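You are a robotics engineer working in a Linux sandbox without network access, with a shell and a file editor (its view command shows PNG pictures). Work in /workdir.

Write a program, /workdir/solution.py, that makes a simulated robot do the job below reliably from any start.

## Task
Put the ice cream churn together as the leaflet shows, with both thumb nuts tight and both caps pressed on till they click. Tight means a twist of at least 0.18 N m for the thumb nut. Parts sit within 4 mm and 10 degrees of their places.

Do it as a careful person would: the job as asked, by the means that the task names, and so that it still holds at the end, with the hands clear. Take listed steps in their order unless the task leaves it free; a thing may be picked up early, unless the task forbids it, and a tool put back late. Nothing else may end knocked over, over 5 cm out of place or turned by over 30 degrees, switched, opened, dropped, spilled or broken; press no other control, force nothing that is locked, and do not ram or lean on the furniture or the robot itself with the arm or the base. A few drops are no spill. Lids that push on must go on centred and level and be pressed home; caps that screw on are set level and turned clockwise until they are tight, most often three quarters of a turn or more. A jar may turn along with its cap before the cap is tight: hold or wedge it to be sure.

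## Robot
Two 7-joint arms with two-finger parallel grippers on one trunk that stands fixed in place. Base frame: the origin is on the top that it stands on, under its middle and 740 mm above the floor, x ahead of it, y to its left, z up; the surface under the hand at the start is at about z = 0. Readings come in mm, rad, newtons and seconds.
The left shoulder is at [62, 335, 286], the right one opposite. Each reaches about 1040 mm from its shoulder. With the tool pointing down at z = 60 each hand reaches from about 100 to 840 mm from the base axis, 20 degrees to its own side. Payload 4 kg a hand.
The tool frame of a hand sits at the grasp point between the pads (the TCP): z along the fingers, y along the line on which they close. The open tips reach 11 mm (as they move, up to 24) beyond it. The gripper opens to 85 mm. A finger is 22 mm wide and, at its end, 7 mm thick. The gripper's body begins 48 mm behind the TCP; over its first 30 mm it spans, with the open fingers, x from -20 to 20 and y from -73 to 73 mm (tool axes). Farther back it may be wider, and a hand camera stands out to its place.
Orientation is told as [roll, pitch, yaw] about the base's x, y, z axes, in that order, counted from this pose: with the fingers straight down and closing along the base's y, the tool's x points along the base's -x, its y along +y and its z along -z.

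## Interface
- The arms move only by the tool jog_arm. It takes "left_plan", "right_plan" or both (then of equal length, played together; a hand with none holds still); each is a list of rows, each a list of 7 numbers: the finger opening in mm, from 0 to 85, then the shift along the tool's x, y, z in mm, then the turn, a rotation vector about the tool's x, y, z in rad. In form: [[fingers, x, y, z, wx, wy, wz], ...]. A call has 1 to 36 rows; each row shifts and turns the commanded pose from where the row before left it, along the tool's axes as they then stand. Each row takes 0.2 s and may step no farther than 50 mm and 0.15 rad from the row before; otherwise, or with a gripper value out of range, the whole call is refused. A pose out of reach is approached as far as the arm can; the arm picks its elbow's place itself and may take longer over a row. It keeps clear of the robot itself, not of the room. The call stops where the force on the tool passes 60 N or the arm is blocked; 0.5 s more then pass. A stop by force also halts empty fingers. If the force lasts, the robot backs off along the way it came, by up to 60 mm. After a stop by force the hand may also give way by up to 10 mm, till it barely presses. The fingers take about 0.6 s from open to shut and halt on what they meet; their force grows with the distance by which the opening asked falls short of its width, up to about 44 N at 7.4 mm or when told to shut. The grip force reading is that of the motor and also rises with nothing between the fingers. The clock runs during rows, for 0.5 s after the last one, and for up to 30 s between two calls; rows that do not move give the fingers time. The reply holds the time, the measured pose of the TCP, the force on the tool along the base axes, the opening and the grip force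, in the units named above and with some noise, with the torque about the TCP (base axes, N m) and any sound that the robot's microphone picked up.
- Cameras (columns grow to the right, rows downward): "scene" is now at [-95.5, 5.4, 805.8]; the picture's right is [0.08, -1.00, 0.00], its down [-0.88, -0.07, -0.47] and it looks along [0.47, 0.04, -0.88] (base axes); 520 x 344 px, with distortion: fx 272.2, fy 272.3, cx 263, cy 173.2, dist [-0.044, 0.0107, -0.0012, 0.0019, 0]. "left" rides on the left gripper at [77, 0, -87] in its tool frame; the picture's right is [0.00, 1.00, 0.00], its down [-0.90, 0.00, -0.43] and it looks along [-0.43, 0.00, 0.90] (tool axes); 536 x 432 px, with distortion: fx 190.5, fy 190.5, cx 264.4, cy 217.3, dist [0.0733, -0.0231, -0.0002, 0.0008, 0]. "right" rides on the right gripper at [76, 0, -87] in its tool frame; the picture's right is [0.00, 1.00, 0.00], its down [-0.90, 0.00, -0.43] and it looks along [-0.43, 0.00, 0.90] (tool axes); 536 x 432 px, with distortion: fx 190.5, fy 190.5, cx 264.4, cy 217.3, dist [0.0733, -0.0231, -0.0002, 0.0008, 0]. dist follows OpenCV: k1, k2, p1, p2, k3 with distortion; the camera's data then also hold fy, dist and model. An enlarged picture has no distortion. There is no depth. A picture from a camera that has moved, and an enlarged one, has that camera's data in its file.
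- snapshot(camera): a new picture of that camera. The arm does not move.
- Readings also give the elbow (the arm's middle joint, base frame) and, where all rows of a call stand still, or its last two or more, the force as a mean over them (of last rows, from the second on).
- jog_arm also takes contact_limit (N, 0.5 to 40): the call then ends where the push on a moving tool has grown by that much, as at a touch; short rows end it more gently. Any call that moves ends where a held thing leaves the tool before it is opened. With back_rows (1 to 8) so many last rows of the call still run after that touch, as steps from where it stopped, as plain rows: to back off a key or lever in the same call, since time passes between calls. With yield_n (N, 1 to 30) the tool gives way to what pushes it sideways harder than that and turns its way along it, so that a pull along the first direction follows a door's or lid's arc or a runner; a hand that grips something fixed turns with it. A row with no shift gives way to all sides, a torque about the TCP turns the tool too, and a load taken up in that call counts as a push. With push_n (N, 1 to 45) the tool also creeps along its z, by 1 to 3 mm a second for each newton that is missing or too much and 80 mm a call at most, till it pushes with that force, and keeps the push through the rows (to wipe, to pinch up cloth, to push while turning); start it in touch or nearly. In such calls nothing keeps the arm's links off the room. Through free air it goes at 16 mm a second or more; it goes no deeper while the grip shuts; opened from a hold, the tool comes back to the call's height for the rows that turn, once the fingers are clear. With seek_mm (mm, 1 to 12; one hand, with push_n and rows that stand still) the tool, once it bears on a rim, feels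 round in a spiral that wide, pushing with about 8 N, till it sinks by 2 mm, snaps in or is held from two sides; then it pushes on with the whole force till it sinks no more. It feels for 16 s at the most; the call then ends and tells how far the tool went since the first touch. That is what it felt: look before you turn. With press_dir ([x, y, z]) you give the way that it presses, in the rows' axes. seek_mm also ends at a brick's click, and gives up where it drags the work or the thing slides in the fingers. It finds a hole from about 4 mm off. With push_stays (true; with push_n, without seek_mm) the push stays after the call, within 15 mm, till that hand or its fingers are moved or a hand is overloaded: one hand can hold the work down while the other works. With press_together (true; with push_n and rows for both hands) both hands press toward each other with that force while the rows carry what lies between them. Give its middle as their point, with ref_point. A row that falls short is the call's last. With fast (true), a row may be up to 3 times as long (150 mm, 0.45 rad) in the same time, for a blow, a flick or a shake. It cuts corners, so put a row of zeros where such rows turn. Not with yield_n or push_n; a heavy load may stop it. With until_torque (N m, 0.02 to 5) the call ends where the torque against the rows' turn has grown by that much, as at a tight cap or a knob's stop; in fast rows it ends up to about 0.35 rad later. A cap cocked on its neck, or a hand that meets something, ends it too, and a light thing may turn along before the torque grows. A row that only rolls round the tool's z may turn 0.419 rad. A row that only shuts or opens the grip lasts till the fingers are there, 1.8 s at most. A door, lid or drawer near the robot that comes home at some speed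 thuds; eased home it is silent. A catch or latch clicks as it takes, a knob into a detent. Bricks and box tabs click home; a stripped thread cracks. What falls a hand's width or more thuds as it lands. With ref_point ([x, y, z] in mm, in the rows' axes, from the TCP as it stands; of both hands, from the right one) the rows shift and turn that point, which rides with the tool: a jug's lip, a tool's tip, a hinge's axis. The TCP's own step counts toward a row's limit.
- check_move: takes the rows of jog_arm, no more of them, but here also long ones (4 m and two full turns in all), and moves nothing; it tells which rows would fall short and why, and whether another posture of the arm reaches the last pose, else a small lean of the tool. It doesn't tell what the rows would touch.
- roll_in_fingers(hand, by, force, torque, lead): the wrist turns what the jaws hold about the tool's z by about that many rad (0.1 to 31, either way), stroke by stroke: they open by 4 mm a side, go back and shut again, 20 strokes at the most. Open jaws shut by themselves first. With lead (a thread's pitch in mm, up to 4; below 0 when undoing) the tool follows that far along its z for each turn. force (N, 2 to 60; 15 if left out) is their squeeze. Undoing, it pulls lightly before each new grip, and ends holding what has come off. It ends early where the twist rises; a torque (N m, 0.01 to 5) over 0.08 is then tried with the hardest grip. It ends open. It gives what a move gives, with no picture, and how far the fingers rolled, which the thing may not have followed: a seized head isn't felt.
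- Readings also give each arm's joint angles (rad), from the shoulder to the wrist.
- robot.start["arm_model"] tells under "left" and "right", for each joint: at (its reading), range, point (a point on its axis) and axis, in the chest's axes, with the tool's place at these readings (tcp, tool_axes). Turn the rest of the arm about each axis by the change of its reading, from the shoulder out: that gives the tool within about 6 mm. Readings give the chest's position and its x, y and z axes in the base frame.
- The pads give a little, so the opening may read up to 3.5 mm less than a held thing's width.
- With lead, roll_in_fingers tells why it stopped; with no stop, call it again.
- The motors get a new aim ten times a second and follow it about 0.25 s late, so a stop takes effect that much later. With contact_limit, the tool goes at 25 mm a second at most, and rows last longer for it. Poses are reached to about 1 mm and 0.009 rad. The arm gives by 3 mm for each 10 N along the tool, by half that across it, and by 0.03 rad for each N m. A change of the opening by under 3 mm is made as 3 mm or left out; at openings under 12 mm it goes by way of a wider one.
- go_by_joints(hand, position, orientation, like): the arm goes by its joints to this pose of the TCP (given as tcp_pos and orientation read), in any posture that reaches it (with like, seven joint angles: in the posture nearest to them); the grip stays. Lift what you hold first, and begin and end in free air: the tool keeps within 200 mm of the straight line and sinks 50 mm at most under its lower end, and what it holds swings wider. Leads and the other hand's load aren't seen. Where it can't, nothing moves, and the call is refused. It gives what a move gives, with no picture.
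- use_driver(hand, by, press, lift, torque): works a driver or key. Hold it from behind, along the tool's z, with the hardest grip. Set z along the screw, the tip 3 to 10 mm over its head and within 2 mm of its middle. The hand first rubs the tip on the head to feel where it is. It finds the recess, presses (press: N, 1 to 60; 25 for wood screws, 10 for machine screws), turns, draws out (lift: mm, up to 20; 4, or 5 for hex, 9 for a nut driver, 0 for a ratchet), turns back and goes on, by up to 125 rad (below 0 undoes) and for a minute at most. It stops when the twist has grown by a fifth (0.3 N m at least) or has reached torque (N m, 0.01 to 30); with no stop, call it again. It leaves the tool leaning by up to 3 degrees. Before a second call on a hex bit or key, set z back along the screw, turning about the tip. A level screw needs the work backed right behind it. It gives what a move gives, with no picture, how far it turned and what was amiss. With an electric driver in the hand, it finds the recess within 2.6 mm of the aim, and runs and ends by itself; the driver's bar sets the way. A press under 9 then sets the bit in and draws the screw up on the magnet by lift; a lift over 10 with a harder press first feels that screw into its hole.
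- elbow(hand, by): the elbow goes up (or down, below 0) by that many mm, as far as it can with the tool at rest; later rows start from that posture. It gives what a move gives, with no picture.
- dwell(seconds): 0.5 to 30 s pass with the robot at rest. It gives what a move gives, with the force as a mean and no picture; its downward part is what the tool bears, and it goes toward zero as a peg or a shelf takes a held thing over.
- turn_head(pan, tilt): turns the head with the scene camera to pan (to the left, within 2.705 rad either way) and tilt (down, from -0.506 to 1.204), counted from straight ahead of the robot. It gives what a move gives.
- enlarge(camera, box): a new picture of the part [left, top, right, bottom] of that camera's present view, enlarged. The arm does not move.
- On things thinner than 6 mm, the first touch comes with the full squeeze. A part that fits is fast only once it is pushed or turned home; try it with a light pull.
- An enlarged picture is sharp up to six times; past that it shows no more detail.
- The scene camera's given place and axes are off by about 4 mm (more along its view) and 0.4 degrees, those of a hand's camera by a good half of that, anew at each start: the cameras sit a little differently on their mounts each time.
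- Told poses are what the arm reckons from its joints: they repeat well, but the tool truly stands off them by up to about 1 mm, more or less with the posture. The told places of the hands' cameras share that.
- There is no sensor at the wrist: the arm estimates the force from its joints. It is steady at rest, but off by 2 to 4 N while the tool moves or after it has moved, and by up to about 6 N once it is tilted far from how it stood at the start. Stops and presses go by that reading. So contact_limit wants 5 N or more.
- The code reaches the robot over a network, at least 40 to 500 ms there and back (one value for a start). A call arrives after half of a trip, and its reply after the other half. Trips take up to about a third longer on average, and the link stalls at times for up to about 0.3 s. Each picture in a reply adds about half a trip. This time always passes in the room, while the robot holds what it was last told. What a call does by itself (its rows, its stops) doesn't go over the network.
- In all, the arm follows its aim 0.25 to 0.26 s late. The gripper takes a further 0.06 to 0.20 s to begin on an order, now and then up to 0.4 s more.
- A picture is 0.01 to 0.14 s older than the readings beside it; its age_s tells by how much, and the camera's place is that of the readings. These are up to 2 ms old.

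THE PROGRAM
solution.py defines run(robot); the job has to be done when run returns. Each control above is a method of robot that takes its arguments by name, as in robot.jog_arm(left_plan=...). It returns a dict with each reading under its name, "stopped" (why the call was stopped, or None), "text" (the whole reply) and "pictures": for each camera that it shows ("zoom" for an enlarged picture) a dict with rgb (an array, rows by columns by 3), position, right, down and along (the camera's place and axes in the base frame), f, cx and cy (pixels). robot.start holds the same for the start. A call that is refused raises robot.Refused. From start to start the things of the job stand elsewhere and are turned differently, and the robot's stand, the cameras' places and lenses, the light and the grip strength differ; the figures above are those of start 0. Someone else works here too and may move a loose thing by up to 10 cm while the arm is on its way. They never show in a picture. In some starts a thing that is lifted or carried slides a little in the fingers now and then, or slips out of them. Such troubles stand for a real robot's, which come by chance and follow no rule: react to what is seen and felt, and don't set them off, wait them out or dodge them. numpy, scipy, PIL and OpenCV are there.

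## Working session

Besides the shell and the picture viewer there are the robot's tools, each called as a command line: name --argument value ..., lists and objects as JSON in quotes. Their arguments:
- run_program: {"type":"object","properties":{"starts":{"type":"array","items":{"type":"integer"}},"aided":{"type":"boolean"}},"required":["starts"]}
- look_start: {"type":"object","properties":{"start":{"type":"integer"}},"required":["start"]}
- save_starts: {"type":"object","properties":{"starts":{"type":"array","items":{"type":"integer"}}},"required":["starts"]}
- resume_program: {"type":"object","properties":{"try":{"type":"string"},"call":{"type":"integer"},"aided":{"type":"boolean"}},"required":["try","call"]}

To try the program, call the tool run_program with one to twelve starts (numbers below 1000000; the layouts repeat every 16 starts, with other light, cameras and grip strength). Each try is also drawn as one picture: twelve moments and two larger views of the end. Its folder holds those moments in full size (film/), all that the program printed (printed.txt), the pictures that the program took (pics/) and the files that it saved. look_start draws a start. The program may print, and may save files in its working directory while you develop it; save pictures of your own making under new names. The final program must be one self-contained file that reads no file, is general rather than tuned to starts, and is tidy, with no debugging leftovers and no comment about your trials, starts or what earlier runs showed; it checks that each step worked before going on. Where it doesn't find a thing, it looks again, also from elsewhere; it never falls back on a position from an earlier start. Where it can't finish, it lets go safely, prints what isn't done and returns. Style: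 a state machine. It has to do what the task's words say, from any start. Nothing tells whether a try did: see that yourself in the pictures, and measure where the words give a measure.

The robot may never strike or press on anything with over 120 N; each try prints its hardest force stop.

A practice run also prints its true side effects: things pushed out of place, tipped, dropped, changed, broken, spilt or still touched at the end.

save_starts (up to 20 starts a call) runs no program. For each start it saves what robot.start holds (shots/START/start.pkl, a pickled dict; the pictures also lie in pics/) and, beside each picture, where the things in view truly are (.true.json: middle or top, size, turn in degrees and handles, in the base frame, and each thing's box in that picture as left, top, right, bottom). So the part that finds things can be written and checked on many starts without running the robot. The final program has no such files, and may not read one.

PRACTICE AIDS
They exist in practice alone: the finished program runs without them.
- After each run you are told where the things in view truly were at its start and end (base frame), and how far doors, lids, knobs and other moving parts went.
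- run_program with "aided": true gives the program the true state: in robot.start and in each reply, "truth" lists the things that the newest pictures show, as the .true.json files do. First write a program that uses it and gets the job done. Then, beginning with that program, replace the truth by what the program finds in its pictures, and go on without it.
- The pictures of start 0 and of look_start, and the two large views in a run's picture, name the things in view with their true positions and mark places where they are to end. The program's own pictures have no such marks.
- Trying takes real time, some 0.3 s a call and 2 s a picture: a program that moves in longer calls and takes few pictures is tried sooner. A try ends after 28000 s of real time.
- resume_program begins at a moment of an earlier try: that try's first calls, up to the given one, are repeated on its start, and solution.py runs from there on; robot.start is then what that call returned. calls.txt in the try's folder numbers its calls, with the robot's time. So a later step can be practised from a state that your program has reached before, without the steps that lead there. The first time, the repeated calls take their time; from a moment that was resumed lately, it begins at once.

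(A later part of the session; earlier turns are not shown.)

```bash
cd /workdir && cat src/h_job.py
```

```text
# ---------------------------------------------------------------------------------- the job

HEAD_TILT, HEAD_PANS = 1.1, (0.7, -0.7, 1.5, -1.5, 0.0)
MAST_JOINTS = [60 * BALL, (*MAST, 110) + 40 * BALL, (*MAST, 360) + 32 * BALL]
GOOD_FIT, CLEAR_FIT, SHARP_FIT, SEATED = 0.33, 0.43, 0.6, 3.5
SNUG, TIGHT = 0.25, 0.33
MOST_SETBACKS, MOST_PLANS = 25, 30
RETRY_SHIFTS = [(0, 0, 0)] * 4 + [size * heading(k * np.pi / 2 + size) for size in (1.5, 3) for k in range(4)]


class Job:
    """The state machine. Each state is a method that returns the next one."""

    def __init__(self, robot):
        self.robot, self.bench, self.hands = robot, Bench(), {}
        for name in ("left", "right"):
            self.hands[name] = Hand(robot, name, self.hands, self.bench)
        self.steps = list(STEPS)
        self.wanted = [TUB, RACK, CAN, LID, BRIDGE, CRANK, GRIP, NUT, NUT, COLLAR, SHAFT_CAP, GRIP_CAP]
        self.hand = self.plan = self.lost = None
        self.missed = []
        self.setbacks = self.plans = self.tries = self.presses = 0

    def run(self):
        state = self.clear_view
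        while state:
            try:
                state = state()
            except (Trouble, self.robot.Refused) as trouble:
                print(f"Setback: {trouble}.")
                self.setbacks += 1
                state = self.recover if self.setbacks <= MOST_SETBACKS else self.give_up
                state = state if self.steps else None

    @property
    def step(self):
        return self.steps[0]

    def seat(self):
        """The seat of this step, turned as planned."""
        return self.step.seat(self.bench) @ self.plan.goal

    def take_over(self, hand):
        """Let this hand work and the other one rest."""
        for other in self.hands.values():
            if other is not hand:
                other.park()
        self.hand = hand
        hand.get_ready()

    # Looking for things

    def robot_bodies(self):
        return [np.r_[low, high] for low, high in zip(MAST_JOINTS, MAST_JOINTS[1:])] + [
            body for hand in self.hands.values() for body in hand.bodies()]

    def head_view(self, pan):
        self.robot.turn_head(pan=pan, tilt=HEAD_TILT)
        return View(self.robot.snapshot(camera="scene")["pictures"]["scene"])

    def head_sight(self, view):
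        def zoom(points, margin):
            return View(self.robot.enlarge(camera="scene", box=view.frame_round(points, margin))["pictures"]["zoom"])

        neck = np.r_[MAST_JOINTS[-1], apply(view.camera, (0, 90, 120) + 14 * BALL)]
        return Sight(view, zoom, self.bench.table, self.robot_bodies() + [neck])

    def hand_sight(self, hand, focus=None):
        return Sight(hand.snapshot(), hand.close_up, self.bench.table, self.robot_bodies(), focus)

    def lookouts(self, focus):
        """Take a hand high over one point of the table after another, the nearest to the focus first."""
        points = sorted(self.bench.table.grid(150, 50), key=lambda point: np.linalg.norm(point - focus))
        for point in [focus] + [point for point in points if np.linalg.norm(point - focus) > 70]:
            ways = []
            for hand in self.hands.values():
                wished = np.r_[hand.polar(upright(*point))[:2] - (0, 60), 330, 0, 0]
                station = hand.within_reach(wished)
                effort = hand.effort([hand.from_polar(station)], hand.hull(), self.bench.discs())
                ways.append((effort + abs(station[1] - wished[1]) / 20 + 4 * (hand is not self.hand), hand, station))
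            effort, hand, station = min(ways, key=lambda way: way[0])
            if effort < 25:
                self.take_over(hand)
                route = hand.checked_route(hand.from_polar(station))
                if route:
                    hand.move(route)
                    yield hand

    def sights(self):
        """Ever new sights of the table, beginning where a lost part was last."""
        if self.lost:
            focus = self.lost.place[:3, 3] * (1, 1, 0)
            yield from (self.hand_sight(hand, focus) for hand in islice(self.lookouts(focus), 4))
            self.hand.park()
        yield from (self.head_sight(self.head_view(pan)) for pan in HEAD_PANS[::-1])
        self.robot.turn_head(pan=0, tilt=HEAD_TILT)
        yield from (self.hand_sight(hand) for hand in self.hands.values())
        if not self.lost:
            tubs = [part.place[:3, 3] for part in self.bench.parts if part.kind is TUB]
            focus = tubs[0] if tubs else self.bench.table.frame[:3, 3]
        yield from (self.hand_sight(hand) for hand in self.lookouts(focus))

    def pick_out(self, sight, kind):
        """Note a wanted thing if the sight shows it, but not where it was twice sought in vain."""
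        lost = self.lost and self.lost.kind is kind
        hints = [place for part in self.bench.parts if part.kind is RACK and lost and kind in (DASHER, SCRAPER)
                 for place in (part.place @ RACK_PLACES)[slice(1) if kind is DASHER else slice(1, 3)]]
        missed = [part for part in self.missed if part.kind is kind]
        mirages = [part for part in missed if sum(apart(part.place, other.place) < 25 for other in missed) > 1]
        part = sight.recognise(kind, kind.rests if lost else [kind.standing], self.bench.parts + mirages, hints)
        self.log_found(kind, part)
        if part and not any(other.kind is kind and apart(other.place, part.place) < 20 for other in self.bench.parts):
            part.upset = bool(lost)
            self.wanted.remove(kind)
            self.bench.parts.append(part)
            if kind is RACK:
                self.bench.parts += [Part(kind, part.place @ place)
                                     for kind, place in zip((DASHER, SCRAPER, SCRAPER), RACK_PLACES)]
            if kind is TUB and lost:
                self.bench.shift_churn(self.lost.place)

    def lose(self, part):
        """Forget where a part is, so that it is looked for. Returns the state that does so."""
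        self.bench.parts.remove(part)
        self.wanted.append(part.kind)
        self.lost = part
        return self.search

    # Measuring

    def locate(self, hand, part, extent, marks=None):
        """Measure a part that lies within `extent` mm of where it was. Returns whether it is there."""
        kind, screens = part.kind, self.bench.screens(part)
        if hand.load:
            screens.append((hand.load.kind.shape, hand.load_place()))
        if marks is None:
            views = [hand.close_up(part.corners(), extent + 4)]
        else:
            views = [hand.close_up(apply(part.place, [mark, mark - 26 * UP]), extent + 16) for mark in marks]
        foot, loose = part.rest.foot_of(part.place), part.fitted and kind in (DASHER, CRANK)

        def fit(lean, extent):
            return fit_rest(kind.shape, part.rest, views, foot @ pose(turn=(*lean, 0)), extent,
                            min(0.015 * extent, 0.3), screens, sway=0.012 if loose else 1e-4)

        place, share = fit((0, 0), extent)
        if loose and share < SHARP_FIT:
            leaning = [fit(lean, 4) for lean in product(spaced(0.05, 0.024), repeat=2)]
            place, share = max(leaning + [(place, share + 0.05)], key=lambda found: found[1])
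        self.log("locate", part, place, share, views, screens)
        if share >= GOOD_FIT:
            part.place = place
        return share >= GOOD_FIT

    def measure_load(self, hand):
        """Measure how the part lies in the fingers, unless it is mostly hidden. Returns how far it was off.

        The first look, while the part still rests where it was measured, shows how far its
        edges mislead and how clearly they show. Later looks are corrected by as much.
        """
        kind, place, screens = hand.load.kind, hand.load_place(), self.bench.screens(hand.load)
        view, pivot = hand.close_up(apply(place, kind.corners), 12), hand.tool @ pose(hand.hold.middle)
        spread = np.array([1, 0.3, 1, 0.004, 0.03, 0.02 if kind in (BRIDGE, CRANK) else 0.003])
        if len(Edges(kind.shape, place, view, screens).points) < 0.4 * len(Edges(kind.shape, place, view).points):
            return 0.0
        seeming = place @ hand.first_look[0] if hand.first_look else place
        found, share = settle_on_edges(kind.shape, [view], seeming, spread, screens, pivot)
        if hand.first_look:
            for swing in (0.2, 1.3):
                slid = slide_search(kind.shape, view, seeming, pivot, swing, screens)
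                slid, slid_share = settle_on_edges(kind.shape, [view], slid, spread, screens, pivot)
                if slid_share > max(share + 0.08, 0.6 * hand.first_look[1]):
                    print("  SLID", kind.name, swing, round(share, 2), round(slid_share, 2), (slid - seeming)[:3, 3])
                    found, share = slid, slid_share
                if share > 0.6 * hand.first_look[1]:
                    break
        else:
            level = tool_pose(pivot[:3, 3], facing_and_lean(pivot)[0])
            resting, _ = settle_on_edges(kind.shape, [view], place, spread * (1, 1, 0.03, 1, 0.3, 1), screens, level)
            hand.first_look = inverse(resting) @ found, share
        found = found @ inverse(hand.first_look[0])
        self.log("held", hand.load, found, share, [view], screens, place)
        hand.in_hand = inverse(hand.tool) @ found
        return np.linalg.norm(found[:3, 3] - place[:3, 3])

    def height_on_seat(self, hand, part):
        """How far above its seat the part is seen, or None. Unless it shows on the seat, more views are taken."""
        shape, seat, screens = part.kind.shape, part.place, self.bench.screens(part)
        base, views = raised(hand.aim, 15), []
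        for rank in range(3):
            if rank:
                hand.travel(self.viewpoint(hand, base, part, [UP * part.kind.height], 60, rank))
            views.append(hand.close_up(np.r_[part.corners(), part.corners() + UP * 20], 8))
            for used in (views[-1:], views)[:len(views)]:
                fits = [fit_rest(shape, part.kind.standing, used, raised(seat, height), 3, 0.06, screens, 1.5, 0.01)
                        for height in np.arange(0, self.step.depth + 3, 4)]
                place, share = max(fits, key=lambda fit: fit[1] - 0.1 * (fit[0][2, 3] > seat[2, 3] + SEATED))
                self.log("seated", part, place, share, used, screens)
                height = place[2, 3] - seat[2, 3]
                if share > CLEAR_FIT and height < SEATED:
                    return height
        return height if share > CLEAR_FIT else None

    def calibrate(self, hand):
        """Find how the hand's camera truly sits, by viewing the tub's ears from four sides."""
        tub, views, marks = self.bench.the(TUB), [], []
        for twist in np.array([2.2, 0.75, -0.75, -2.2]) * (1 if hand.polar(hand.aim)[3] > 0 else -1):
            hand.travel(hand.from_polar(hand.within_reach(np.r_[hand.polar(tub.place)[:2], 290, twist, 0])))
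            for x in (STUD_OFFSET, -STUD_OFFSET):
                view = hand.close_up(apply(tub.place, [(x, 0, EAR_TOP), (x, 0, STUD_TOP)]), 36)
                foot = level_search(TUB.shape, [view], tub.place, np.eye(4), 20, count=1)[0]
                views.append(view)
                marks.append((view, (x, 0, EAR_TOP), view.project(apply(foot, (x, 0, EAR_TOP)))))

        def model(values, view):
            return (tub.place @ upright(values[0], values[1], 0, values[2]),
                    view.camera @ pose(values[3:6], values[6:]))

        def misses(values):
            pixels = [view.pixels(apply(inverse(model(values, view)[1]) @ model(values, view)[0], point)) - pixel
                      for view, point, pixel in marks]
            return np.r_[np.ravel(pixels) / 3, values / spread]

        spread = np.array([10, 10, 0.05, 3, 3, 3, 0.005, 0.005, 0.005])
        start = least_squares(misses, np.zeros(9), x_scale=spread, loss="soft_l1").x
        values, share = adjust(TUB.shape, views, model, spread, start=start)
        print("calibrated", hand.name, start.round(3), values.round(3), share)
        if share > CLEAR_FIT:
            tub.place = model(values, views[0])[0]
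            hand.mount, hand.calibrated = hand.mount @ pose(values[3:6], values[6:]), True

    def viewpoint(self, hand, base, part, marks, radius, rank=0):
        """A pose of the tool near the base from which its camera sees the marks on a part well."""
        hull, discs, screens = hand.hull(), self.bench.discs(), self.bench.screens(part)
        facing, options = facing_and_lean(base)[0], []
        for height, forward, sideways in product((0, 35, 70), (-80, -60, -40, -20, 0, 30),
                                                 (-85, -55, -35, 0, 35, 55, 85)):
            shift = sideways * heading(facing + np.pi / 2) - forward * heading(facing) + height * UP
            tool = shifted(base, shift)
            held = [(hand.load.kind.shape, tool @ hand.in_hand)] if hand.load else []
            edges = Edges(part.kind.shape, part.place, View(hand.lens.picture, tool, hand.gap + 2, hand.mount),
                          screens + held, margin=3)
            blur = max(edges.blur_at(part.place, mark, radius) for mark in marks)
            options.append((blur + np.linalg.norm(shift) / 1000, shift))
        free = (shifted(base, shift) for _, shift in sorted(options, key=lambda option: option[0])
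                if np.linalg.norm(shift) >= 35 * rank
                and hand.effort([shifted(base, share * shift) for share in (1, 0.7, 0.35)], hull, discs) < 20)
        return next((tool for tool in islice(free, 12) if hand.checked_route(tool, [base])), base)

    # Handling

    def over(self, place):
        """The held part's pose above a place from which it can go straight down."""
        hull = apply(place @ inverse(self.hand.in_hand), self.hand.hull())
        return raised(place, max(self.step.depth + 10, 10 - headroom(hull, self.bench.discs(), 1)))

    def is_feasible(self, plan):
        """Ask the robot whether the arm gets to the part and on to its goal."""
        hand, start = plan.hand, hover(plan.start, plan.hold)
        goal = (plan.goal if plan.rest else self.seat()) @ plan.hold.tool
        over = raised(goal, 60 if plan.rest else max(TUB_RIM - goal[2, 3], 0) + 60)
        carrying = next(hand.routes(over, self.bench.discs(plan.part), start), None)
        if carrying and hand.checked_route(start, [plan.start @ plan.hold.tool] * 3 + carrying + [goal] * 3):
            return True
        hand.mishaps += [plan.start @ plan.hold.tool, goal]
        return False

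    def put_down(self, place, rest):
        """Put the held part on the table, as near to this pose as the way it lies in the fingers allows."""
        hand, part = self.hand, self.hand.load

        def tool(height):
            fitting = raised(place, height) @ inverse(hand.in_hand)
            leans_well = LEAST_LEAN - 0.05 < facing_and_lean(fitting)[1] < MOST_LEAN + 0.05
            return fitting if leans_well else raised(place, height) @ hand.hold.tool

        hand.travel(tool(40))
        self.measure_load(hand)
        hand.go(tool(16), 10)
        hand.feel(-UP * 30, 2, 6)
        part.place, part.rest, part.upset = at_height(hand.load_place(), place[2, 3]), rest, True
        part.place[:3, :3] = place[:3, :3]
        hand.let_go()

    # States

    def clear_view(self):
        """Take both hands up and aside."""
        for hand in self.hands.values():
            hand.follow(hand.straight(at_height(hand.aim, hand.rest[2, 3])))
            hand.set_posture(ELBOW_ASIDE)
            hand.parked = True
        return self.survey

    def survey(self):
        """Find the table's outline and the leaflet that stands on it."""
        views = [self.head_view(pan) for pan in HEAD_PANS]
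        self.bench.table = Table(views)
        sights = [self.head_sight(view) for view in views] + [self.hand_sight(hand) for hand in self.hands.values()]
        self.bench.parts = [Part(LEAFLET, find_leaflet(sights, self.bench.table))]
        return self.search

    def search(self):
        """Look from ever new places until all that is wanted has been seen."""
        for sight in self.sights():
            for kind in list(self.wanted):
                self.pick_out(sight, kind)
            if not self.wanted or self.lost and self.lost.kind not in self.wanted:
                break
        self.robot.turn_head(pan=0, tilt=HEAD_TILT)
        needed = [kind for kind in self.wanted if kind in (TUB, RACK, self.step.kind)]
        if needed and self.missed:
            self.missed = []
            return self.search
        self.lost = None
        if needed:
            print("Not found: " + ", ".join(kind.name for kind in needed) + ".")
        return self.give_up if needed else self.prepare

    def prepare(self):
        """Measure both hands' cameras while the tub's ears are still bare."""
        for hand in self.hands.values():
            if not hand.calibrated:
                self.take_over(hand)
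                self.calibrate(hand)
                if not hand.calibrated:
                    self.lose(self.bench.the(TUB))
                    raise Trouble("the tub's ears were not seen clearly")
        return self.choose

    def choose(self):
        """Choose the part, the hand and the hold for the next move."""
        kind, self.plans = self.step.kind, self.plans + 1
        parts = [part for part in self.bench.parts if part.kind is kind and not part.fitted]
        if not parts:
            return self.search
        upset = [part for part in parts if part.upset]
        self.plan = easiest(Planner(part, self.step, self.bench, list(self.hands.values()), self.hand).plan()
                            for part in upset or parts)
        if self.plan.effort == np.inf or self.plans > MOST_PLANS:
            print(f"No hand can take the {kind.name}.")
            return self.give_up
        self.plan.part.place = self.plan.start
        self.log_plan()
        self.take_over(self.plan.hand)
        self.hand.opening = self.plan.hold.opening
        return self.approach if self.is_feasible(self.plan) else self.choose

    def approach(self):
        """Go over the part and see how it lies now."""
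        hand, part, rest = self.hand, self.plan.part, self.plan.part.rest
        hand.mishaps.append(part.place @ self.plan.hold.tool)
        hand.travel(hover(part.place, self.plan.hold))
        if part.upset and part.kind.compact:
            seen, _ = tell_rest(part, hand.close_up(part.corners(), 25), part.kind.rests, self.bench.screens(part))
            self.log_found(part.kind, seen)
            part.place, part.rest = seen.place, seen.rest
        if not self.locate(hand, part, 22):
            print(f"The {part.kind.name} is not where it was.")
            self.missed.append(part)
            return self.lose(part)
        hand.mishaps.pop()
        part.turn_like(self.plan.start)
        moved = apart(self.plan.start, part.place) > 3 or angle_between(self.plan.start, part.place) > 0.1
        return self.choose if moved or part.rest is not rest else self.take

    def take(self):
        """Go in, look once more, close the fingers and lift the part."""
        hand, part, hold = self.hand, self.plan.part, self.plan.hold
        hand.mishaps.append(part.place @ hold.tool)
        ready = backed_off(part.place @ hold.tool, hold.depth + 12)
        if hand.follow(hand.straight(ready, 5), contact_limit=8) or not self.locate(hand, part, 3):
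            self.lose(part)
            raise Trouble(f"the {part.kind.name} is no longer where it was")
        grasp = part.place @ hold.tool
        hand.go_exactly(backed_off(grasp, hold.depth + 8), hold.middle, 0.5)
        if hand.feel((grasp - hand.tool)[:3, 3], 4, 7) and np.linalg.norm((grasp - hand.tool)[:3, 3]) > 2.5:
            part.upset = True
            raise Trouble(f"the fingers met something at the {part.kind.name}")
        hand.hold = hold
        hand.set_fingers(0)
        print("gap", hand.gap, "force", hand.force, "tool", (hand.tool - grasp)[:3, 3])
        if not hand.grips():
            hand.set_fingers(hold.opening)
            self.lose(part)
            raise Trouble(f"the fingers did not close on the {part.kind.name}")
        hand.mishaps.pop()
        hand.load, hand.first_look, part.held = part, None, True
        hand.in_hand = between_pads(inverse(hand.tool) @ part.place, hold)
        self.measure_load(hand)
        hand.go(raised(hand.aim, 30 if part.place[2, 3] < 20 and part.kind is not DASHER else 55), 8)
        return self.set_down if self.plan.rest else self.carry

    def set_down(self):
        """Put the held part on the planned spot of the table."""
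        self.put_down(self.plan.goal, self.plan.rest)
        return self.choose

    def carry(self):
        """Bring the part near its seat and measure the seat."""
        hand, step = self.hand, self.step
        support = self.bench.the(step.support)
        base = raised(self.over(self.seat()), 10) @ inverse(hand.in_hand)
        hand.travel(self.viewpoint(hand, base, support, step.marks, 31, self.tries % 2))
        marks = None if step.kind in (DASHER, SCRAPER) else step.marks
        if not (self.locate(hand, support, 6, marks) or self.locate(hand, support, 25)):
            print(f"The {support.kind.name} is not seen where it was.")
            return self.retry
        self.measure_load(hand)
        return self.insert

    def insert(self):
        """Lower the part onto the mouth of its support and on to its seat."""
        hand, step, part = self.hand, self.step, self.plan.part
        seat = shifted(self.seat(), RETRY_SHIFTS[self.tries])
        mouth = shifted(seat, step.askew(self.bench) + UP * step.depth)
        over, entry = self.over(raised(mouth, -step.depth)), raised(mouth, 10)
        if angle_between(hand.in_hand, inverse(hand.hold.tool)) > 0.4:
            return self.retake
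        hand.go(raised(over, 10) @ inverse(hand.in_hand))
        hand.bring(over)
        if over[2, 3] > entry[2, 3] + 5:
            if hand.feel(UP * (entry[2, 3] - over[2, 3] + 4), 5, 8):
                return self.retry
            hand.bring(entry)
        if self.measure_load(hand) > 0.5:
            hand.bring(entry)
        for limit in (6, 12, 20):
            if limit > 12 and hand.lowest() > mouth[2, 3] - 1.5:
                break
            hand.lower(mouth, seat, limit)
            if hand.lowest() > seat[2, 3] + 3:
                self.measure_load(hand)
            print("  down", limit, "off seat", (hand.load_place() - seat)[:3, 3].round(1), "force", hand.force)
            if seat[2, 3] - 6.5 < hand.lowest() < seat[2, 3] + 3:
                part.place, part.rest, part.fitted, part.upset = self.seat(), part.kind.standing, True, False
                if part.kind is LID:
                    dasher = self.bench.the(DASHER)
                    dasher.place = upright(*dasher.place[:3, 3], yaw_of(dasher.place))
                hand.let_go()
                return self.inspect
        return self.retry

    def retry(self):
        """Lift a part that did not go in, to measure again or to take it anew."""
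        print(f"The {self.step.kind.name} did not go in.")
        self.tries += 1
        self.hand.rise()
        if self.tries >= len(RETRY_SHIFTS):
            return self.give_up
        return self.retake if self.tries % 3 == 0 and self.step.kind is not DASHER else self.carry

    def retake(self):
        """Put the held part back on the table, to take it anew."""
        hand, part = self.hand, self.hand.load
        planner = Planner(part, self.step, self.bench, [hand], hand)
        effort, place = min((planner.grasp(hand, hand.hold, part.kind.standing, spot)
                             for spot in self.bench.free_spots(part, 12)), key=lambda way: way[0])
        self.put_down(place, part.kind.standing)
        return self.choose

    def inspect(self):
        """See that the part sits on its seat. One that was felt to land there may be hidden."""
        hand, part = self.hand, self.plan.part
        hand.set_fingers(max(hand.opening, 30))
        height = self.height_on_seat(hand, part)
        if height is None and part.upset:
            print(f"The {part.kind.name} is not on its seat.")
            return self.lose(part)
        part.upset = False
        if height is not None and height >= SEATED:
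            print(f"The {part.kind.name} sits too high.")
            part.place, part.fitted = raised(part.place, height), False
            return self.choose
        self.tries = 0
        return {NUT: self.screw, SHAFT_CAP: self.press, GRIP_CAP: self.press}.get(part.kind, self.advance)

    def screw(self):
        """Run the nut down its thread, until the twist rises, and tighten it."""
        hand, nut, hold = self.hand, self.plan.part, self.plan.hold
        bottom = self.seat()[2, 3] - THREAD_LENGTH

        def roll(by, force, torque):
            hand.go(shifted(hand.aim, (nut.place @ hold.tool - hand.aim)[:3, 3]))
            turned, hard = hand.roll(by, force, torque)
            nut.place = at_height(nut.place, max(nut.place[2, 3] - THREAD_PITCH * turned / (2 * np.pi), bottom))
            print("  roll", turned, hard)
            return hard

        hand.opening, above = hold.opening, backed_off(nut.place @ hold.tool, hold.depth + 8)
        hand.travel(raised(above, 30))
        hand.go_exactly(above, hold.middle, 0.5)
        hand.feel(-UP * (hold.depth + 8), 4, 7)
        tight = any(roll(15.0, 20, SNUG) for _ in range(5))
        for _ in range(2):
            tight |= roll(2.0, 60, TIGHT)
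        hand.go(raised(hand.aim, hold.depth + 38), 10)
        self.tries += 1
        if self.tries < 3 and not (tight and nut.place[2, 3] < bottom + 1.5):
            return self.screw
        return self.advance if tight else self.give_up

    def press(self):
        """Press the caps with shut fingers, harder each time, until each has been heard to click."""
        caps = [part for part in self.bench.parts if part.fitted and part.kind in (SHAFT_CAP, GRIP_CAP)]
        if self.hand.caps_home >= len(caps):
            return self.advance
        if self.presses >= 6:
            return self.give_up
        earlier = len(caps) == 2 and (self.hand.caps_home == 0 or self.presses % 2)
        cap, self.presses = self.bench.the(SHAFT_CAP) if earlier else self.plan.part, self.presses + 1
        top, hull, discs = apply(cap.place, UP * cap.kind.height), gripper_hull(0), self.bench.discs()
        slant = pose(top, 0.07 * (cap.kind is GRIP_CAP) * self.bench.the(CRANK).place[:3, 1])
        ways = [(hand.effort([raised(tool, 10), raised(tool, 40)], hull, discs) + 3 * (hand is not self.hand)
                 + 0.2 * angle_between(tool, hand.aim), hand, tool) for hand in self.hands.values()
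                for tool in (slant @ tool_pose(UP * fingertip(0), k * ROUND) for k in range(24))]
        _, hand, tool = min(ways, key=lambda way: way[0])
        self.take_over(hand)
        hand.opening, before = 0.0, hand.caps_home
        hand.travel(raised(tool, 40))
        for force in (14, 24, 34, 45, 45):
            if hand.caps_home <= before:
                hand.go_exactly(raised(tool, 6), (0, 0, 20), 0.5)
                hand.feel(-UP * 14, 2, 6)
                hand.follow([hand.aim] * 10, push_n=force, push_stays=True)
                print("  press", cap.kind.name, force, hand.force, (hand.tool - tool)[:3, 3], hand.caps_home)
                hand.aim = hand.tool.copy()
                hand.go(raised(tool, 10), 2)
        hand.go(raised(tool, 40))
        return self.press

    def advance(self):
        """Go on to the next step."""
        self.steps.pop(0)
        self.plans = self.tries = self.presses = 0
        for hand in self.hands.values():
            hand.mishaps.clear()
        return self.choose if self.steps else self.finish

    def recover(self):
        """Get clear after a setback and work out how to go on."""
        hand = self.hand
        if hand is None:
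            return self.search if self.bench.parts else self.clear_view
        if hand.load and not hand.grips():
            part = hand.load
            part.place, part.rest = hand.load_place(), part.kind.standing
            over_seat = not self.plan.rest and apart(part.place, self.seat()) < 15
            hand.unload()
            hand.set_fingers(hand.hold.opening)
            if over_seat:
                part.place, part.fitted, part.upset = self.seat(), True, True
            else:
                self.lose(part)
        hand.rise()
        if hand.load:
            hand.get_ready()
            return self.set_down if self.plan.rest else self.retry
        if self.lost:
            return self.search
        return self.inspect if self.plan and self.plan.part.fitted and self.plans else self.prepare

    def give_up(self):
        """Say what is not done, put down what is held and draw the hands clear."""
        print("Not done: " + ", ".join(step.kind.name for step in self.steps) + ".")
        try:
            if self.hand and self.hand.load:
                self.retake()
        finally:
            self.steps = []
        for hand in self.hands.values():
            hand.park()

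    def finish(self):
        for hand in self.hands.values():
            hand.park()
        print("The churn is put together.")
```

```bash
cd /workdir && cat src/g_plan.py
```

```text
# ---------------------------------------------------------------------------------- planning

class Step:
    """One part to be fitted.

    It goes onto the point `mouth` of its support and sinks `depth` from there until it rests.
    Its seat is the same after a turn by `period`. `marks` are the points of the support that
    are looked at to find the mouth.
    """

    def __init__(self, kind, support, mouth, depth, period, marks=None):
        self.kind, self.support, self.mouth, self.depth = kind, support, np.array(mouth, float), depth
        self.period, self.marks = period, np.array(marks or [mouth], float)

    def seat(self, bench):
        """Where the part is to come to rest."""
        support = bench.the(self.support)
        yaw = yaw_of((bench.the(TUB) if self.support is CAN else support).place)
        return upright(*(apply(support.place, self.mouth) - self.askew(bench) - UP * self.depth), yaw)

    def askew(self, bench):
        """How far the mouth lies aside of the seat: the dasher may lean in its socket until the lid is on."""
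        if self.kind not in (SCRAPER, LID):
            return np.zeros(3)
        place = bench.the(DASHER).place
        return apply(place, self.mouth) - apply(upright(*place[:3, 3], yaw_of(place)), self.mouth)


STUDS = [(STUD_OFFSET, 0, STUD_TOP), (-STUD_OFFSET, 0, STUD_TOP)]
BLADES = [(BLADE_OFFSET, 0, BLADE_TOP), (-BLADE_OFFSET, 0, BLADE_TOP)]
TANG, PIN = (0, 0, SHAFT_TOP), (PIN_OFFSET, 0, PIN_TOP)
STEPS = [
    Step(CAN, TUB, (0, 0, 33), 33 - TUB_FLOOR, np.pi, STUDS),
    Step(DASHER, CAN, (0, 0, SOCKET_TOP), 23, np.pi),
    Step(SCRAPER, DASHER, BLADES[0], BLADE_TOP - BAR_TOP, np.pi),
    Step(SCRAPER, DASHER, BLADES[1], BLADE_TOP - BAR_TOP, np.pi),
    Step(LID, DASHER, TANG, 71, ROUND),
    Step(BRIDGE, TUB, (0, 0, STUD_TOP), STUD_TOP - EAR_TOP, np.pi, STUDS),
    Step(COLLAR, DASHER, TANG, 34, ROUND),
    Step(NUT, TUB, STUDS[0], 14 - THREAD_LENGTH, ROUND),
    Step(NUT, TUB, STUDS[1], 14 - THREAD_LENGTH, ROUND),
    Step(CRANK, DASHER, TANG, 26, np.pi),
    Step(SHAFT_CAP, DASHER, TANG, 10, ROUND),
    Step(GRIP, CRANK, PIN, PIN_TOP - CRANK_TOP, ROUND),
    Step(GRIP_CAP, CRANK, PIN, 9, ROUND),
]
AWKWARD = 16.0


class Plan:
    """One way to move a part: the hand, the hold, the part's pose when it is taken, and its goal.

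    With a `rest`, the goal is a pose on the table. Without, it is a turn of the part's seat.
    """

    def __init__(self, effort=np.inf, hand=None, part=None, hold=None, start=None, goal=None, rest=None):
        self.effort, self.hand, self.part, self.hold = effort, hand, part, hold
        self.start, self.goal, self.rest = start, goal, rest


def easiest(plans):
    return min(plans, key=lambda plan: plan.effort, default=Plan())


def hover(place, hold):
    """The tool's pose from which a part is measured before it is taken."""
    grasp = place @ hold.tool
    return backed_off(grasp, max(hold.depth + 38, 105 - grasp[2, 3]))


class Planner:
    """Finds the easiest way to bring one part nearer to the seat of a step."""

    def __init__(self, part, step, bench, hands, busy):
        self.part, self.kind, self.step, self.bench, self.hands, self.busy = part, part.kind, step, bench, hands, busy

    def plan(self):
        rest, foot = self.part.rest, self.part.rest.foot_of(self.part.place)
        plan = self.to_seat(rest, foot) if self.goes_direct(rest) else self.to_table(self.next_rest(rest))
        if plan.effort > AWKWARD and not (self.kind is DASHER and rest is DASHER.standing):
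            plan = easiest([plan, self.to_table(rest)])
        return plan

    def goes_direct(self, rest):
        return rest is self.kind.standing or self.kind is DASHER

    def next_rest(self, rest):
        return rest.tips_into or self.kind.standing

    def grasp(self, hand, hold, rest, foot):
        """(effort, place) of the easiest turn of the part on this foot for a hold."""
        hull, discs = gripper_hull(hold.opening), self.bench.discs_round(self.part, foot)
        return min(((hand.effort([place @ hold.tool, hover(place, hold)], hull, discs), place)
                    for place in rest.turns(foot)), key=lambda way: way[0])

    @lru_cache(maxsize=64)
    def fitting(self, hand, hold):
        """(effort, turn) of the easiest turn of the seat for a hold."""
        seat = self.step.seat(self.bench)
        hull, discs = gripper_hull(hold.opening), self.bench.discs_round(self.part, seat)
        lift = max(self.step.depth, TUB_RIM - seat[2, 3]) + 40
        return min(((hand.effort([seat @ turn @ hold.tool, raised(seat @ turn @ hold.tool, lift)], hull, discs), turn)
                    for turn in turns_of(np.eye(4), self.step.period)), key=lambda way: way[0])

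    def ways(self, rest, foot, target, goal):
        """The easiest plan from a foot; goal(hand, hold) gives the effort and the goal that follow."""
        best = Plan()
        for (effort, hold), hand in product(self.kind.holds(rest, target), self.hands):
            effort += 0.5 * (hand is not self.busy)
            if effort < best.effort:
                taking, start = self.grasp(hand, hold, rest, foot)
                if effort + taking < best.effort:
                    leaving, end = goal(hand, hold)
                    best = easiest([best, Plan(effort + taking + leaving, hand, self.part, hold, start, end)])
        return best

    def to_seat(self, rest, foot):
        return self.ways(rest, foot, None, self.fitting)

    def onward(self, rest, foot):
        """The effort of taking the part up again from a foot."""
        if self.goes_direct(rest):
            return self.to_seat(rest, foot).effort
        return self.ways(rest, foot, self.next_rest(rest), lambda hand, hold: (0, None)).effort

    def to_table(self, target):
        """The easiest way to put the part down in a rest, on a free spot from which it can go on."""
        feet = [spot @ upright(0, 0, 0, yaw) for spot in self.bench.free_spots(self.part, 12)
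                for yaw in np.arange(0, target.period - 0.01, np.pi / 5)]
        spots = sorted(((self.onward(target, foot) + apart(foot, self.part.place) / 100, foot) for foot in feet),
                       key=lambda spot: spot[0])

        def goal(hand, hold):
            best = np.inf, None
            for onward, foot in spots:
                if onward < best[0]:
                    leaving, place = self.grasp(hand, hold, target, foot)
                    best = min(best, (onward + leaving, place), key=lambda way: way[0])
            return best

        plan = self.ways(self.part.rest, self.part.rest.foot_of(self.part.place), target, goal)
        plan.rest = target
        return plan
```

```bash
cd /workdir && cat src/f_hand.py
```

```text
# ---------------------------------------------------------------------------------- hands

ROW_SHIFT, ROW_TURN, ROWS_PER_CALL = 46.0, 0.14, 36
UPPER_ARM, FOREARM, WRIST_BACK = 421.0, 314.0, 310.0
NEAREST, FARTHEST, WRIST_BEND, WRIST_TWIST = 252.0, 724.0, 1.97, 2.75
ELBOW_ASIDE = [-1.4, 0.59, -1.32, 1.12, 0.58, 1.82, -0.47]


class Trouble(Exception):
    """A step did not go as it should."""


class Hand:
    """One arm with its gripper and camera, and the part that it holds, if any."""

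    def __init__(self, robot, name, hands, bench):
        self.robot, self.name, self.hands, self.bench = robot, name, hands, bench
        self.side, self.caps_home = 1 if name == "left" else -1, 0
        self.read(robot.start)
        self.shoulder = np.add(robot.start["chest position"], robot.start["arm_model"][name]["point"][1])
        bench.fixtures.append((*self.shoulder[:2], 56, TALL))
        self.aim, self.opening = self.tool.copy(), 85.0
        self.lens = View(robot.start["pictures"][name])
        self.mount, self.calibrated = inverse(self.tool) @ self.lens.camera, False
        self.load = self.hold = self.in_hand = self.first_look = None
        self.rest, self.parked = self.from_polar((0.75 * self.side, 440, 410, 0, 0)), False
        self.mishaps = []

    # Readings and orders

    def read(self, reply):
        self.tool = np.eye(4)
        self.tool[:3, :3] = Rotation.from_euler("xyz", reply[self.name + "_orientation"]).as_matrix()
        self.tool = shifted(self.tool @ TOOL_DOWN, reply[self.name + "_tcp_pos"])
        self.gap = reply[self.name + "_finger_gap"]
        self.force = np.array(reply[self.name + "_wrist_force"])
        self.joints = np.array(reply[self.name + "_joint angles"])
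        self.elbow = np.array(reply[self.name + "_elbow"])
        sounds = " ".join(re.findall(r"heard: (.*)", reply["text"]))
        self.caps_home += sounds.count("snap") + sounds.count("click") - sounds.count("pop")

    def call(self, control, **arguments):
        reply = getattr(self.robot, control)(**arguments)
        for hand in self.hands.values():
            hand.read(reply)
        return reply

    def grips(self):
        """Whether the fingers are as far apart as the part that they should hold is wide."""
        width = self.hold.width
        return max(width - 4, width / 2) < self.gap < width + 3

    def plan(self, poses):
        rows, last = [], self.aim
        for target in poses:
            step = inverse(last) @ target
            rows.append([float(value) for value in (self.opening, *step[:3, 3], *turn_of(step))])
            last = target
        return {self.name + "_plan": rows}

    def follow(self, poses, **options):
        """Move through poses that lie at most one row apart. Returns why it stopped early, if it did."""
        for first in range(0, len(poses), ROWS_PER_CALL):
            rows = poses[first:first + ROWS_PER_CALL]
            reply = self.call("jog_arm", **self.plan(rows), **options)
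            stop = reply["stopped"] or ("out of reach" if "out of reach" in reply["text"] else None)
            self.aim = self.tool.copy() if stop else rows[-1]
            if self.load and ("left the tool" in reply["text"] or not self.grips()):
                raise Trouble(f"the {self.load.kind.name} slipped out of the {self.name} hand")
            if stop:
                return stop
        return None

    def move(self, poses):
        """Move through free air and come to rest."""
        stop = self.follow(poses + poses[-1:] * 2)
        if stop:
            raise Trouble(f"the {self.name} hand was stopped: {stop}")
        lag = inverse(self.tool) @ self.aim
        if np.linalg.norm(lag[:3, 3]) > 1.8 or np.linalg.norm(turn_of(lag)) > 0.015:
            self.aim = self.tool.copy()

    def straight(self, target, step=ROW_SHIFT, start=None):
        start = self.aim if start is None else start
        shift, turn = target[:3, 3] - start[:3, 3], turn_of(inverse(start) @ target)
        count = max(1, int(np.ceil(max(np.linalg.norm(shift) / step, np.linalg.norm(turn) / ROW_TURN))))
        return [shifted(start @ pose(turn=turn * k / count), shift * k / count) for k in range(1, count + 1)]

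    def go(self, target, step=20.0):
        self.move(self.straight(target, step))

    def go_exactly(self, target, point, tolerance=0.3):
        """Come down onto a pose until a point, given in the tool's frame, is right at its place."""
        aim = target
        for attempt in range(4):
            above = raised(aim, 4)
            self.move(self.straight(above, 12) + [above] + self.straight(aim, 2, above))
            miss = apply(target, point) - apply(self.tool, point)
            if np.linalg.norm(miss[:2]) < tolerance * (1 + 0.3 * attempt) and abs(miss[2]) < 1:
                break
            aim = shifted(self.aim, 0.8 * miss)

    def feel(self, shift, step, limit):
        """Go straight on by a shift, or until the tool touches something. Returns why it stopped."""
        return self.follow(self.straight(shifted(self.aim, shift), step), contact_limit=limit)

    def lower(self, mouth, seat, limit):
        """Take the held part down through a mouth and over to its seat, until it is felt to touch."""
        top, levels = self.load_place()[2, 3], [seat[2, 3] + 2, mouth[2, 3] - 6]
        heights = np.arange(top, seat[2, 3] - 10, -2.0).clip(seat[2, 3] - 8)
        shares = np.interp(heights, levels, (0, 1))
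        self.follow([shifted(self.aim, (mouth - seat)[:3, 3] * (1, 1, 0) * (share - shares[0]) + UP * (height - top))
                     for height, share in zip(heights, shares)], contact_limit=limit)
        self.follow([self.aim] * 2)

    def set_fingers(self, opening):
        self.opening = float(opening)
        self.follow([self.aim] * 3)

    def bring(self, place):
        """Bring the held part exactly to a pose."""
        self.go_exactly(place @ inverse(self.in_hand), self.in_hand[:3, 3])

    def load_place(self):
        return self.tool @ self.in_hand

    def lowest(self):
        """The height of the held part's underside, or of the finger tips if they reach lower."""
        return min(self.load_place()[2, 3], apply(self.tool, UP * fingertip(self.gap))[2])

    def unload(self):
        part, self.load = self.load, None
        part.held = False
        return part

    def let_go(self):
        """Open the fingers a little and draw them back, clear of the part."""
        self.unload()
        self.set_fingers(self.hold.width + 10)
        self.go(backed_off(self.aim, self.hold.depth + 38), 10)

    def roll(self, by, force, torque):
        """Turn what lies between the fingers clockwise. Returns how far, and whether it turned hard."""
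        reply = self.call("roll_in_fingers", hand=self.name, by=by, force=force, torque=torque, lead=THREAD_PITCH)
        self.aim, self.opening = self.tool.copy(), float(self.gap)
        return reply["fingers rolled"], "twist" in reply["text"] or "too hard" in reply["text"]

    # Reach

    def polar(self, tool):
        """Bearing and distance from the shoulder, height, the camera's side against that bearing, lean."""
        offset = tool[:2, 3] - self.shoulder[:2]
        bearing = np.arctan2(offset[1], offset[0])
        facing, lean = facing_and_lean(tool)
        return np.array([bearing, np.linalg.norm(offset), tool[2, 3], wrap(facing - bearing), lean])

    def from_polar(self, values):
        bearing, distance, z, twist, lean = values
        point = self.shoulder * (1, 1, 0) + distance * heading(bearing) + UP * z
        return tool_pose(point, bearing + twist, lean)

    def wrist_offset(self, tool):
        return apply(tool, (0, 0, -WRIST_BACK)) - self.shoulder

    def highest_elbow(self, tool):
        """Where the elbow is, counted from the shoulder, when it stands as high as it can."""
        wrist = self.wrist_offset(tool)
        span = np.linalg.norm(wrist)
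        along = (span ** 2 + UPPER_ARM ** 2 - FOREARM ** 2) / (2 * span)
        upward = UP - wrist * wrist[2] / span ** 2
        upward /= max(np.linalg.norm(upward), 1e-6)
        return wrist * along / span + upward * np.sqrt(max(UPPER_ARM ** 2 - along ** 2, 0))

    def spare_reach(self, tool):
        """Roughly how many mm the pose lies within the arm's range."""
        wrist = self.wrist_offset(tool)
        span = np.linalg.norm(wrist)
        bend = np.arccos(np.clip((wrist - self.highest_elbow(tool)) @ tool[:3, 2] / FOREARM, -1, 1))
        return min(span - NEAREST, FARTHEST - span, 300 * (WRIST_BEND - bend), np.hypot(*wrist[:2]) - 110)

    def effort(self, poses, hull, discs):
        """How awkward it is to take these poses among the discs; infinite where it cannot be done."""
        reach = min(self.spare_reach(tool) for tool in poses)
        twist = abs(self.polar(poses[0])[3])
        if reach < 0 or twist > WRIST_TWIST:
            return np.inf
        room = min(clearance(apply(tool, hull), discs) for tool in poses)
        if room < 2:
            return np.inf
        mishaps = sum(apart(tool, poses[0]) < 30 and angle_between(tool, poses[0]) < 0.5 for tool in self.mishaps)
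        return (40 / (reach + 10) + 20 / room + 0.15 * twist ** 2 + 3 * mishaps
                + max(0.0, 80 - self.passes_mast(poses[0])) / 8)

    def passes_mast(self, tool):
        """How far the arm passes by the middle of the robot's mast, seen from above."""
        wrist, mast = self.wrist_offset(tool)[:2], MAST - self.shoulder[:2]
        return np.linalg.norm(mast - wrist * np.clip(mast @ wrist / (wrist @ wrist), 0, 1))

    # Travel

    def hull(self):
        if self.load is None:
            return gripper_hull(self.opening)
        return np.concatenate([gripper_hull(self.gap), apply(self.in_hand, self.load.kind.corners)])

    def within_reach(self, station):
        """The station, moved toward or away from the shoulder as far as the arm's range asks."""
        station = station.copy()
        for _ in range(30):
            tool = self.from_polar(station)
            if self.spare_reach(tool) >= 0:
                break
            station[1] += 6 if np.linalg.norm(self.wrist_offset(tool)) < 480 else -6
        return station

    @staticmethod
    def track(first, last, bulge=0.0):
        """Stations from one to another, at most a row apart, that start and end gently."""
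        change = last - first
        length = np.linalg.norm([change[0] * max(first[1], last[1]), change[1], change[2]]) + 2 * abs(bulge)
        turn = abs(change[0] + change[3]) + abs(change[4])
        rows = max(length / (0.8 * ROW_SHIFT), turn / (0.9 * ROW_TURN))
        speeds = np.r_[0, 0.3, 0.7, np.ones(int(max(np.ceil(rows) - 2, 0))), 0.7, 0.3] if rows > 0.02 else np.ones(1)
        shares = (np.cumsum(speeds) / speeds.sum())[:, None]
        return first + shares * change + np.sin(np.pi * shares) * (0, bulge, 0, 0, 0)

    def poses(self, track):
        return [self.from_polar(self.within_reach(station)) for station in track]

    def lifted(self, track, ends, hull, discs, beside, above):
        """A level track raised over the discs, or None. A held part stays low as long as it can."""
        track = track.copy()
        for _ in range(4):
            lack = np.array([above - headroom(apply(tool, hull), discs, beside) for tool in self.poses(track)])
            if lack.max() > 500:
                break
            if lack.max() < 1 and (track[[0, -1], 2] >= ends).all():
                return track
            heights = track[:, 2] + np.maximum(lack, 0)
            heights[[0, -1]] = np.maximum(heights[[0, -1]], ends)
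            heights = maximum_filter1d(heights, 3 if self.load else 2 * len(track) + 1)
            track[:, 2] = np.minimum(np.maximum.accumulate(heights), np.maximum.accumulate(heights[::-1])[::-1])
        return None

    def routes(self, goal, discs, start=None):
        """Ways up, round the shoulder and down to the goal that keep clear of the discs, best first."""
        hull, first, last = self.hull(), self.polar(self.aim if start is None else start), self.polar(goal)
        if start is None and abs(first[3]) > 2:
            first[3] = abs(first[3]) * np.sign(-self.side * self.joints[6])
        ends = first[2], last[2]
        tracks = [self.track(*(np.r_[station[:2], min(ends), station[3], kept * station[4]]
                               for station in (first, last)), bulge)
                  for kept in (1, 0)[:1 + (abs(first[4]) + abs(last[4]) > 0.1)]
                  for bulge in (0, -60, 60, -120, 120, -180, 180)]
        if self.load:
            tracks.sort(key=lambda track: 0.1 * len(track) + 20 * abs(track[-1, 4] - last[4]) + self.bench.drop_risk(
                np.array([apply(tool, self.in_hand[:3, 3]) for tool in self.poses(track)])))
        for beside, above in ((50, 35), (20, 20)) if self.load else ((100, 30), (50, 25), (20, 15)):
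            for track in tracks:
                track = self.lifted(track, ends, hull, discs, beside, above)
                if track is not None:
                    poses = self.poses([*self.track(first, track[0])[1:], *track[1:], *self.track(track[-1], last)[1:]])
                    if all(self.spare_reach(tool) >= 0 and clearance(apply(tool, hull), discs) > 1
                           for tool in poses[2:]):
                        yield self.in_rows(poses + [goal], start)

    def in_rows(self, poses, start=None):
        rows = [self.aim if start is None else start]
        for target in poses:
            rows += self.straight(target, start=rows[-1])
        return rows[1:]

    def can_follow(self, poses):
        """Ask the robot whether the arm gets through the poses."""
        picks = np.unique(np.linspace(0, len(poses) - 1, ROWS_PER_CALL).astype(int))
        try:
            reply = self.robot.check_move(**self.plan([poses[k] for k in picks]))
        except self.robot.Refused:
            return False
        return "every row is in reach" in reply["text"]

    def checked_route(self, goal, onward=()):
        """The best way to the goal that the arm can follow and go on from, or None."""
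        return next((poses for poses in islice(self.routes(goal, self.bench.discs()), 4)
                     if self.can_follow(poses + list(onward))), None)

    def posture(self, tool):
        """The joint angles that give the pose with the elbow up."""
        bearing, _, _, twist, _ = self.polar(tool)
        elbow = self.highest_elbow(tool)
        upper, fore = (np.arctan2(link @ heading(bearing), link[2])
                       for link in (elbow, self.wrist_offset(tool) - elbow))
        return [-self.side * bearing, upper, 0, fore - upper, 0, np.pi - fore, -self.side * twist]

    def set_posture(self, joints):
        orientation = Rotation.from_matrix((self.rest @ TOOL_DOWN)[:3, :3]).as_euler("xyz")
        self.call("go_by_joints", hand=self.name, position=self.rest[:3, 3].tolist(),
                  orientation=orientation.tolist(), like=[float(angle) for angle in joints])
        self.aim = self.tool.copy()

    def withdraw(self):
        """Go to the rest pose or, where no way leads there, at least high up."""
        if not self.parked:
            station = self.polar(self.aim)
            upward = self.track(station, np.r_[station[:2], self.rest[2, 3], station[3:]])
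            self.follow(self.checked_route(self.rest) or self.in_rows(self.poses(upward)))
            if self.tool[2, 3] < LEAFLET_TOP + 75:
                raise Trouble(f"the {self.name} hand does not get up")

    def park(self):
        """Rest with the elbow turned aside, out of the other arm's way."""
        if not self.parked:
            self.withdraw()
            self.set_posture(ELBOW_ASIDE)
            self.parked = True

    def get_ready(self):
        """Bring the elbow back up if it is parked or has wandered off."""
        if self.parked or abs(self.joints[2]) > 1.0:
            self.withdraw()
            self.set_posture(self.posture(self.rest))
            self.parked = False

    def raise_elbow(self):
        lack = self.shoulder[2] + self.highest_elbow(self.tool)[2] - self.elbow[2]
        if lack > 15 and self.passes_mast(self.tool) > 110:
            self.call("elbow", hand=self.name, by=float(lack))
            self.move([self.aim])

    def travel(self, goal):
        poses = self.checked_route(goal)
        if poses is None:
            raise Trouble(f"the {self.name} hand has no free way")
        self.move(poses)
        self.raise_elbow()

    def rise(self):
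        """Go straight up, as far as the arm can, until hand and load are above what lies under them."""
        self.aim, discs = self.tool.copy(), self.bench.discs()
        lack = 20 - headroom(apply(self.tool, self.hull()), discs[discs[:, 3] < TALL], 1)
        self.follow(self.straight(raised(self.aim, max(lack, 15)), 10))

    # Looking

    def bodies(self):
        """Convex sets of points that cover the arm and its hand."""
        joints = [self.shoulder - (0, 0, 160), self.shoulder, self.elbow, apply(self.tool, (0, 0, -WRIST_BACK)),
                  apply(self.tool, (0, 0, -130))]
        bodies = [np.r_[start + 55 * BALL, end + 55 * BALL] for start, end in zip(joints, joints[1:])]
        return bodies + [apply(self.tool, corners) for corners in gripper_blocks(self.gap)]

    def view(self, picture):
        return View(picture, self.tool.copy(), self.gap, self.mount)

    def snapshot(self):
        return self.view(self.robot.snapshot(camera=self.name)["pictures"][self.name])

    def close_up(self, points, margin):
        """An enlarged picture of the points with a margin in mm round them."""
        box = self.view(self.lens.picture).frame_round(points, margin)
        return self.view(self.robot.enlarge(camera=self.name, box=box)["pictures"]["zoom"])
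```

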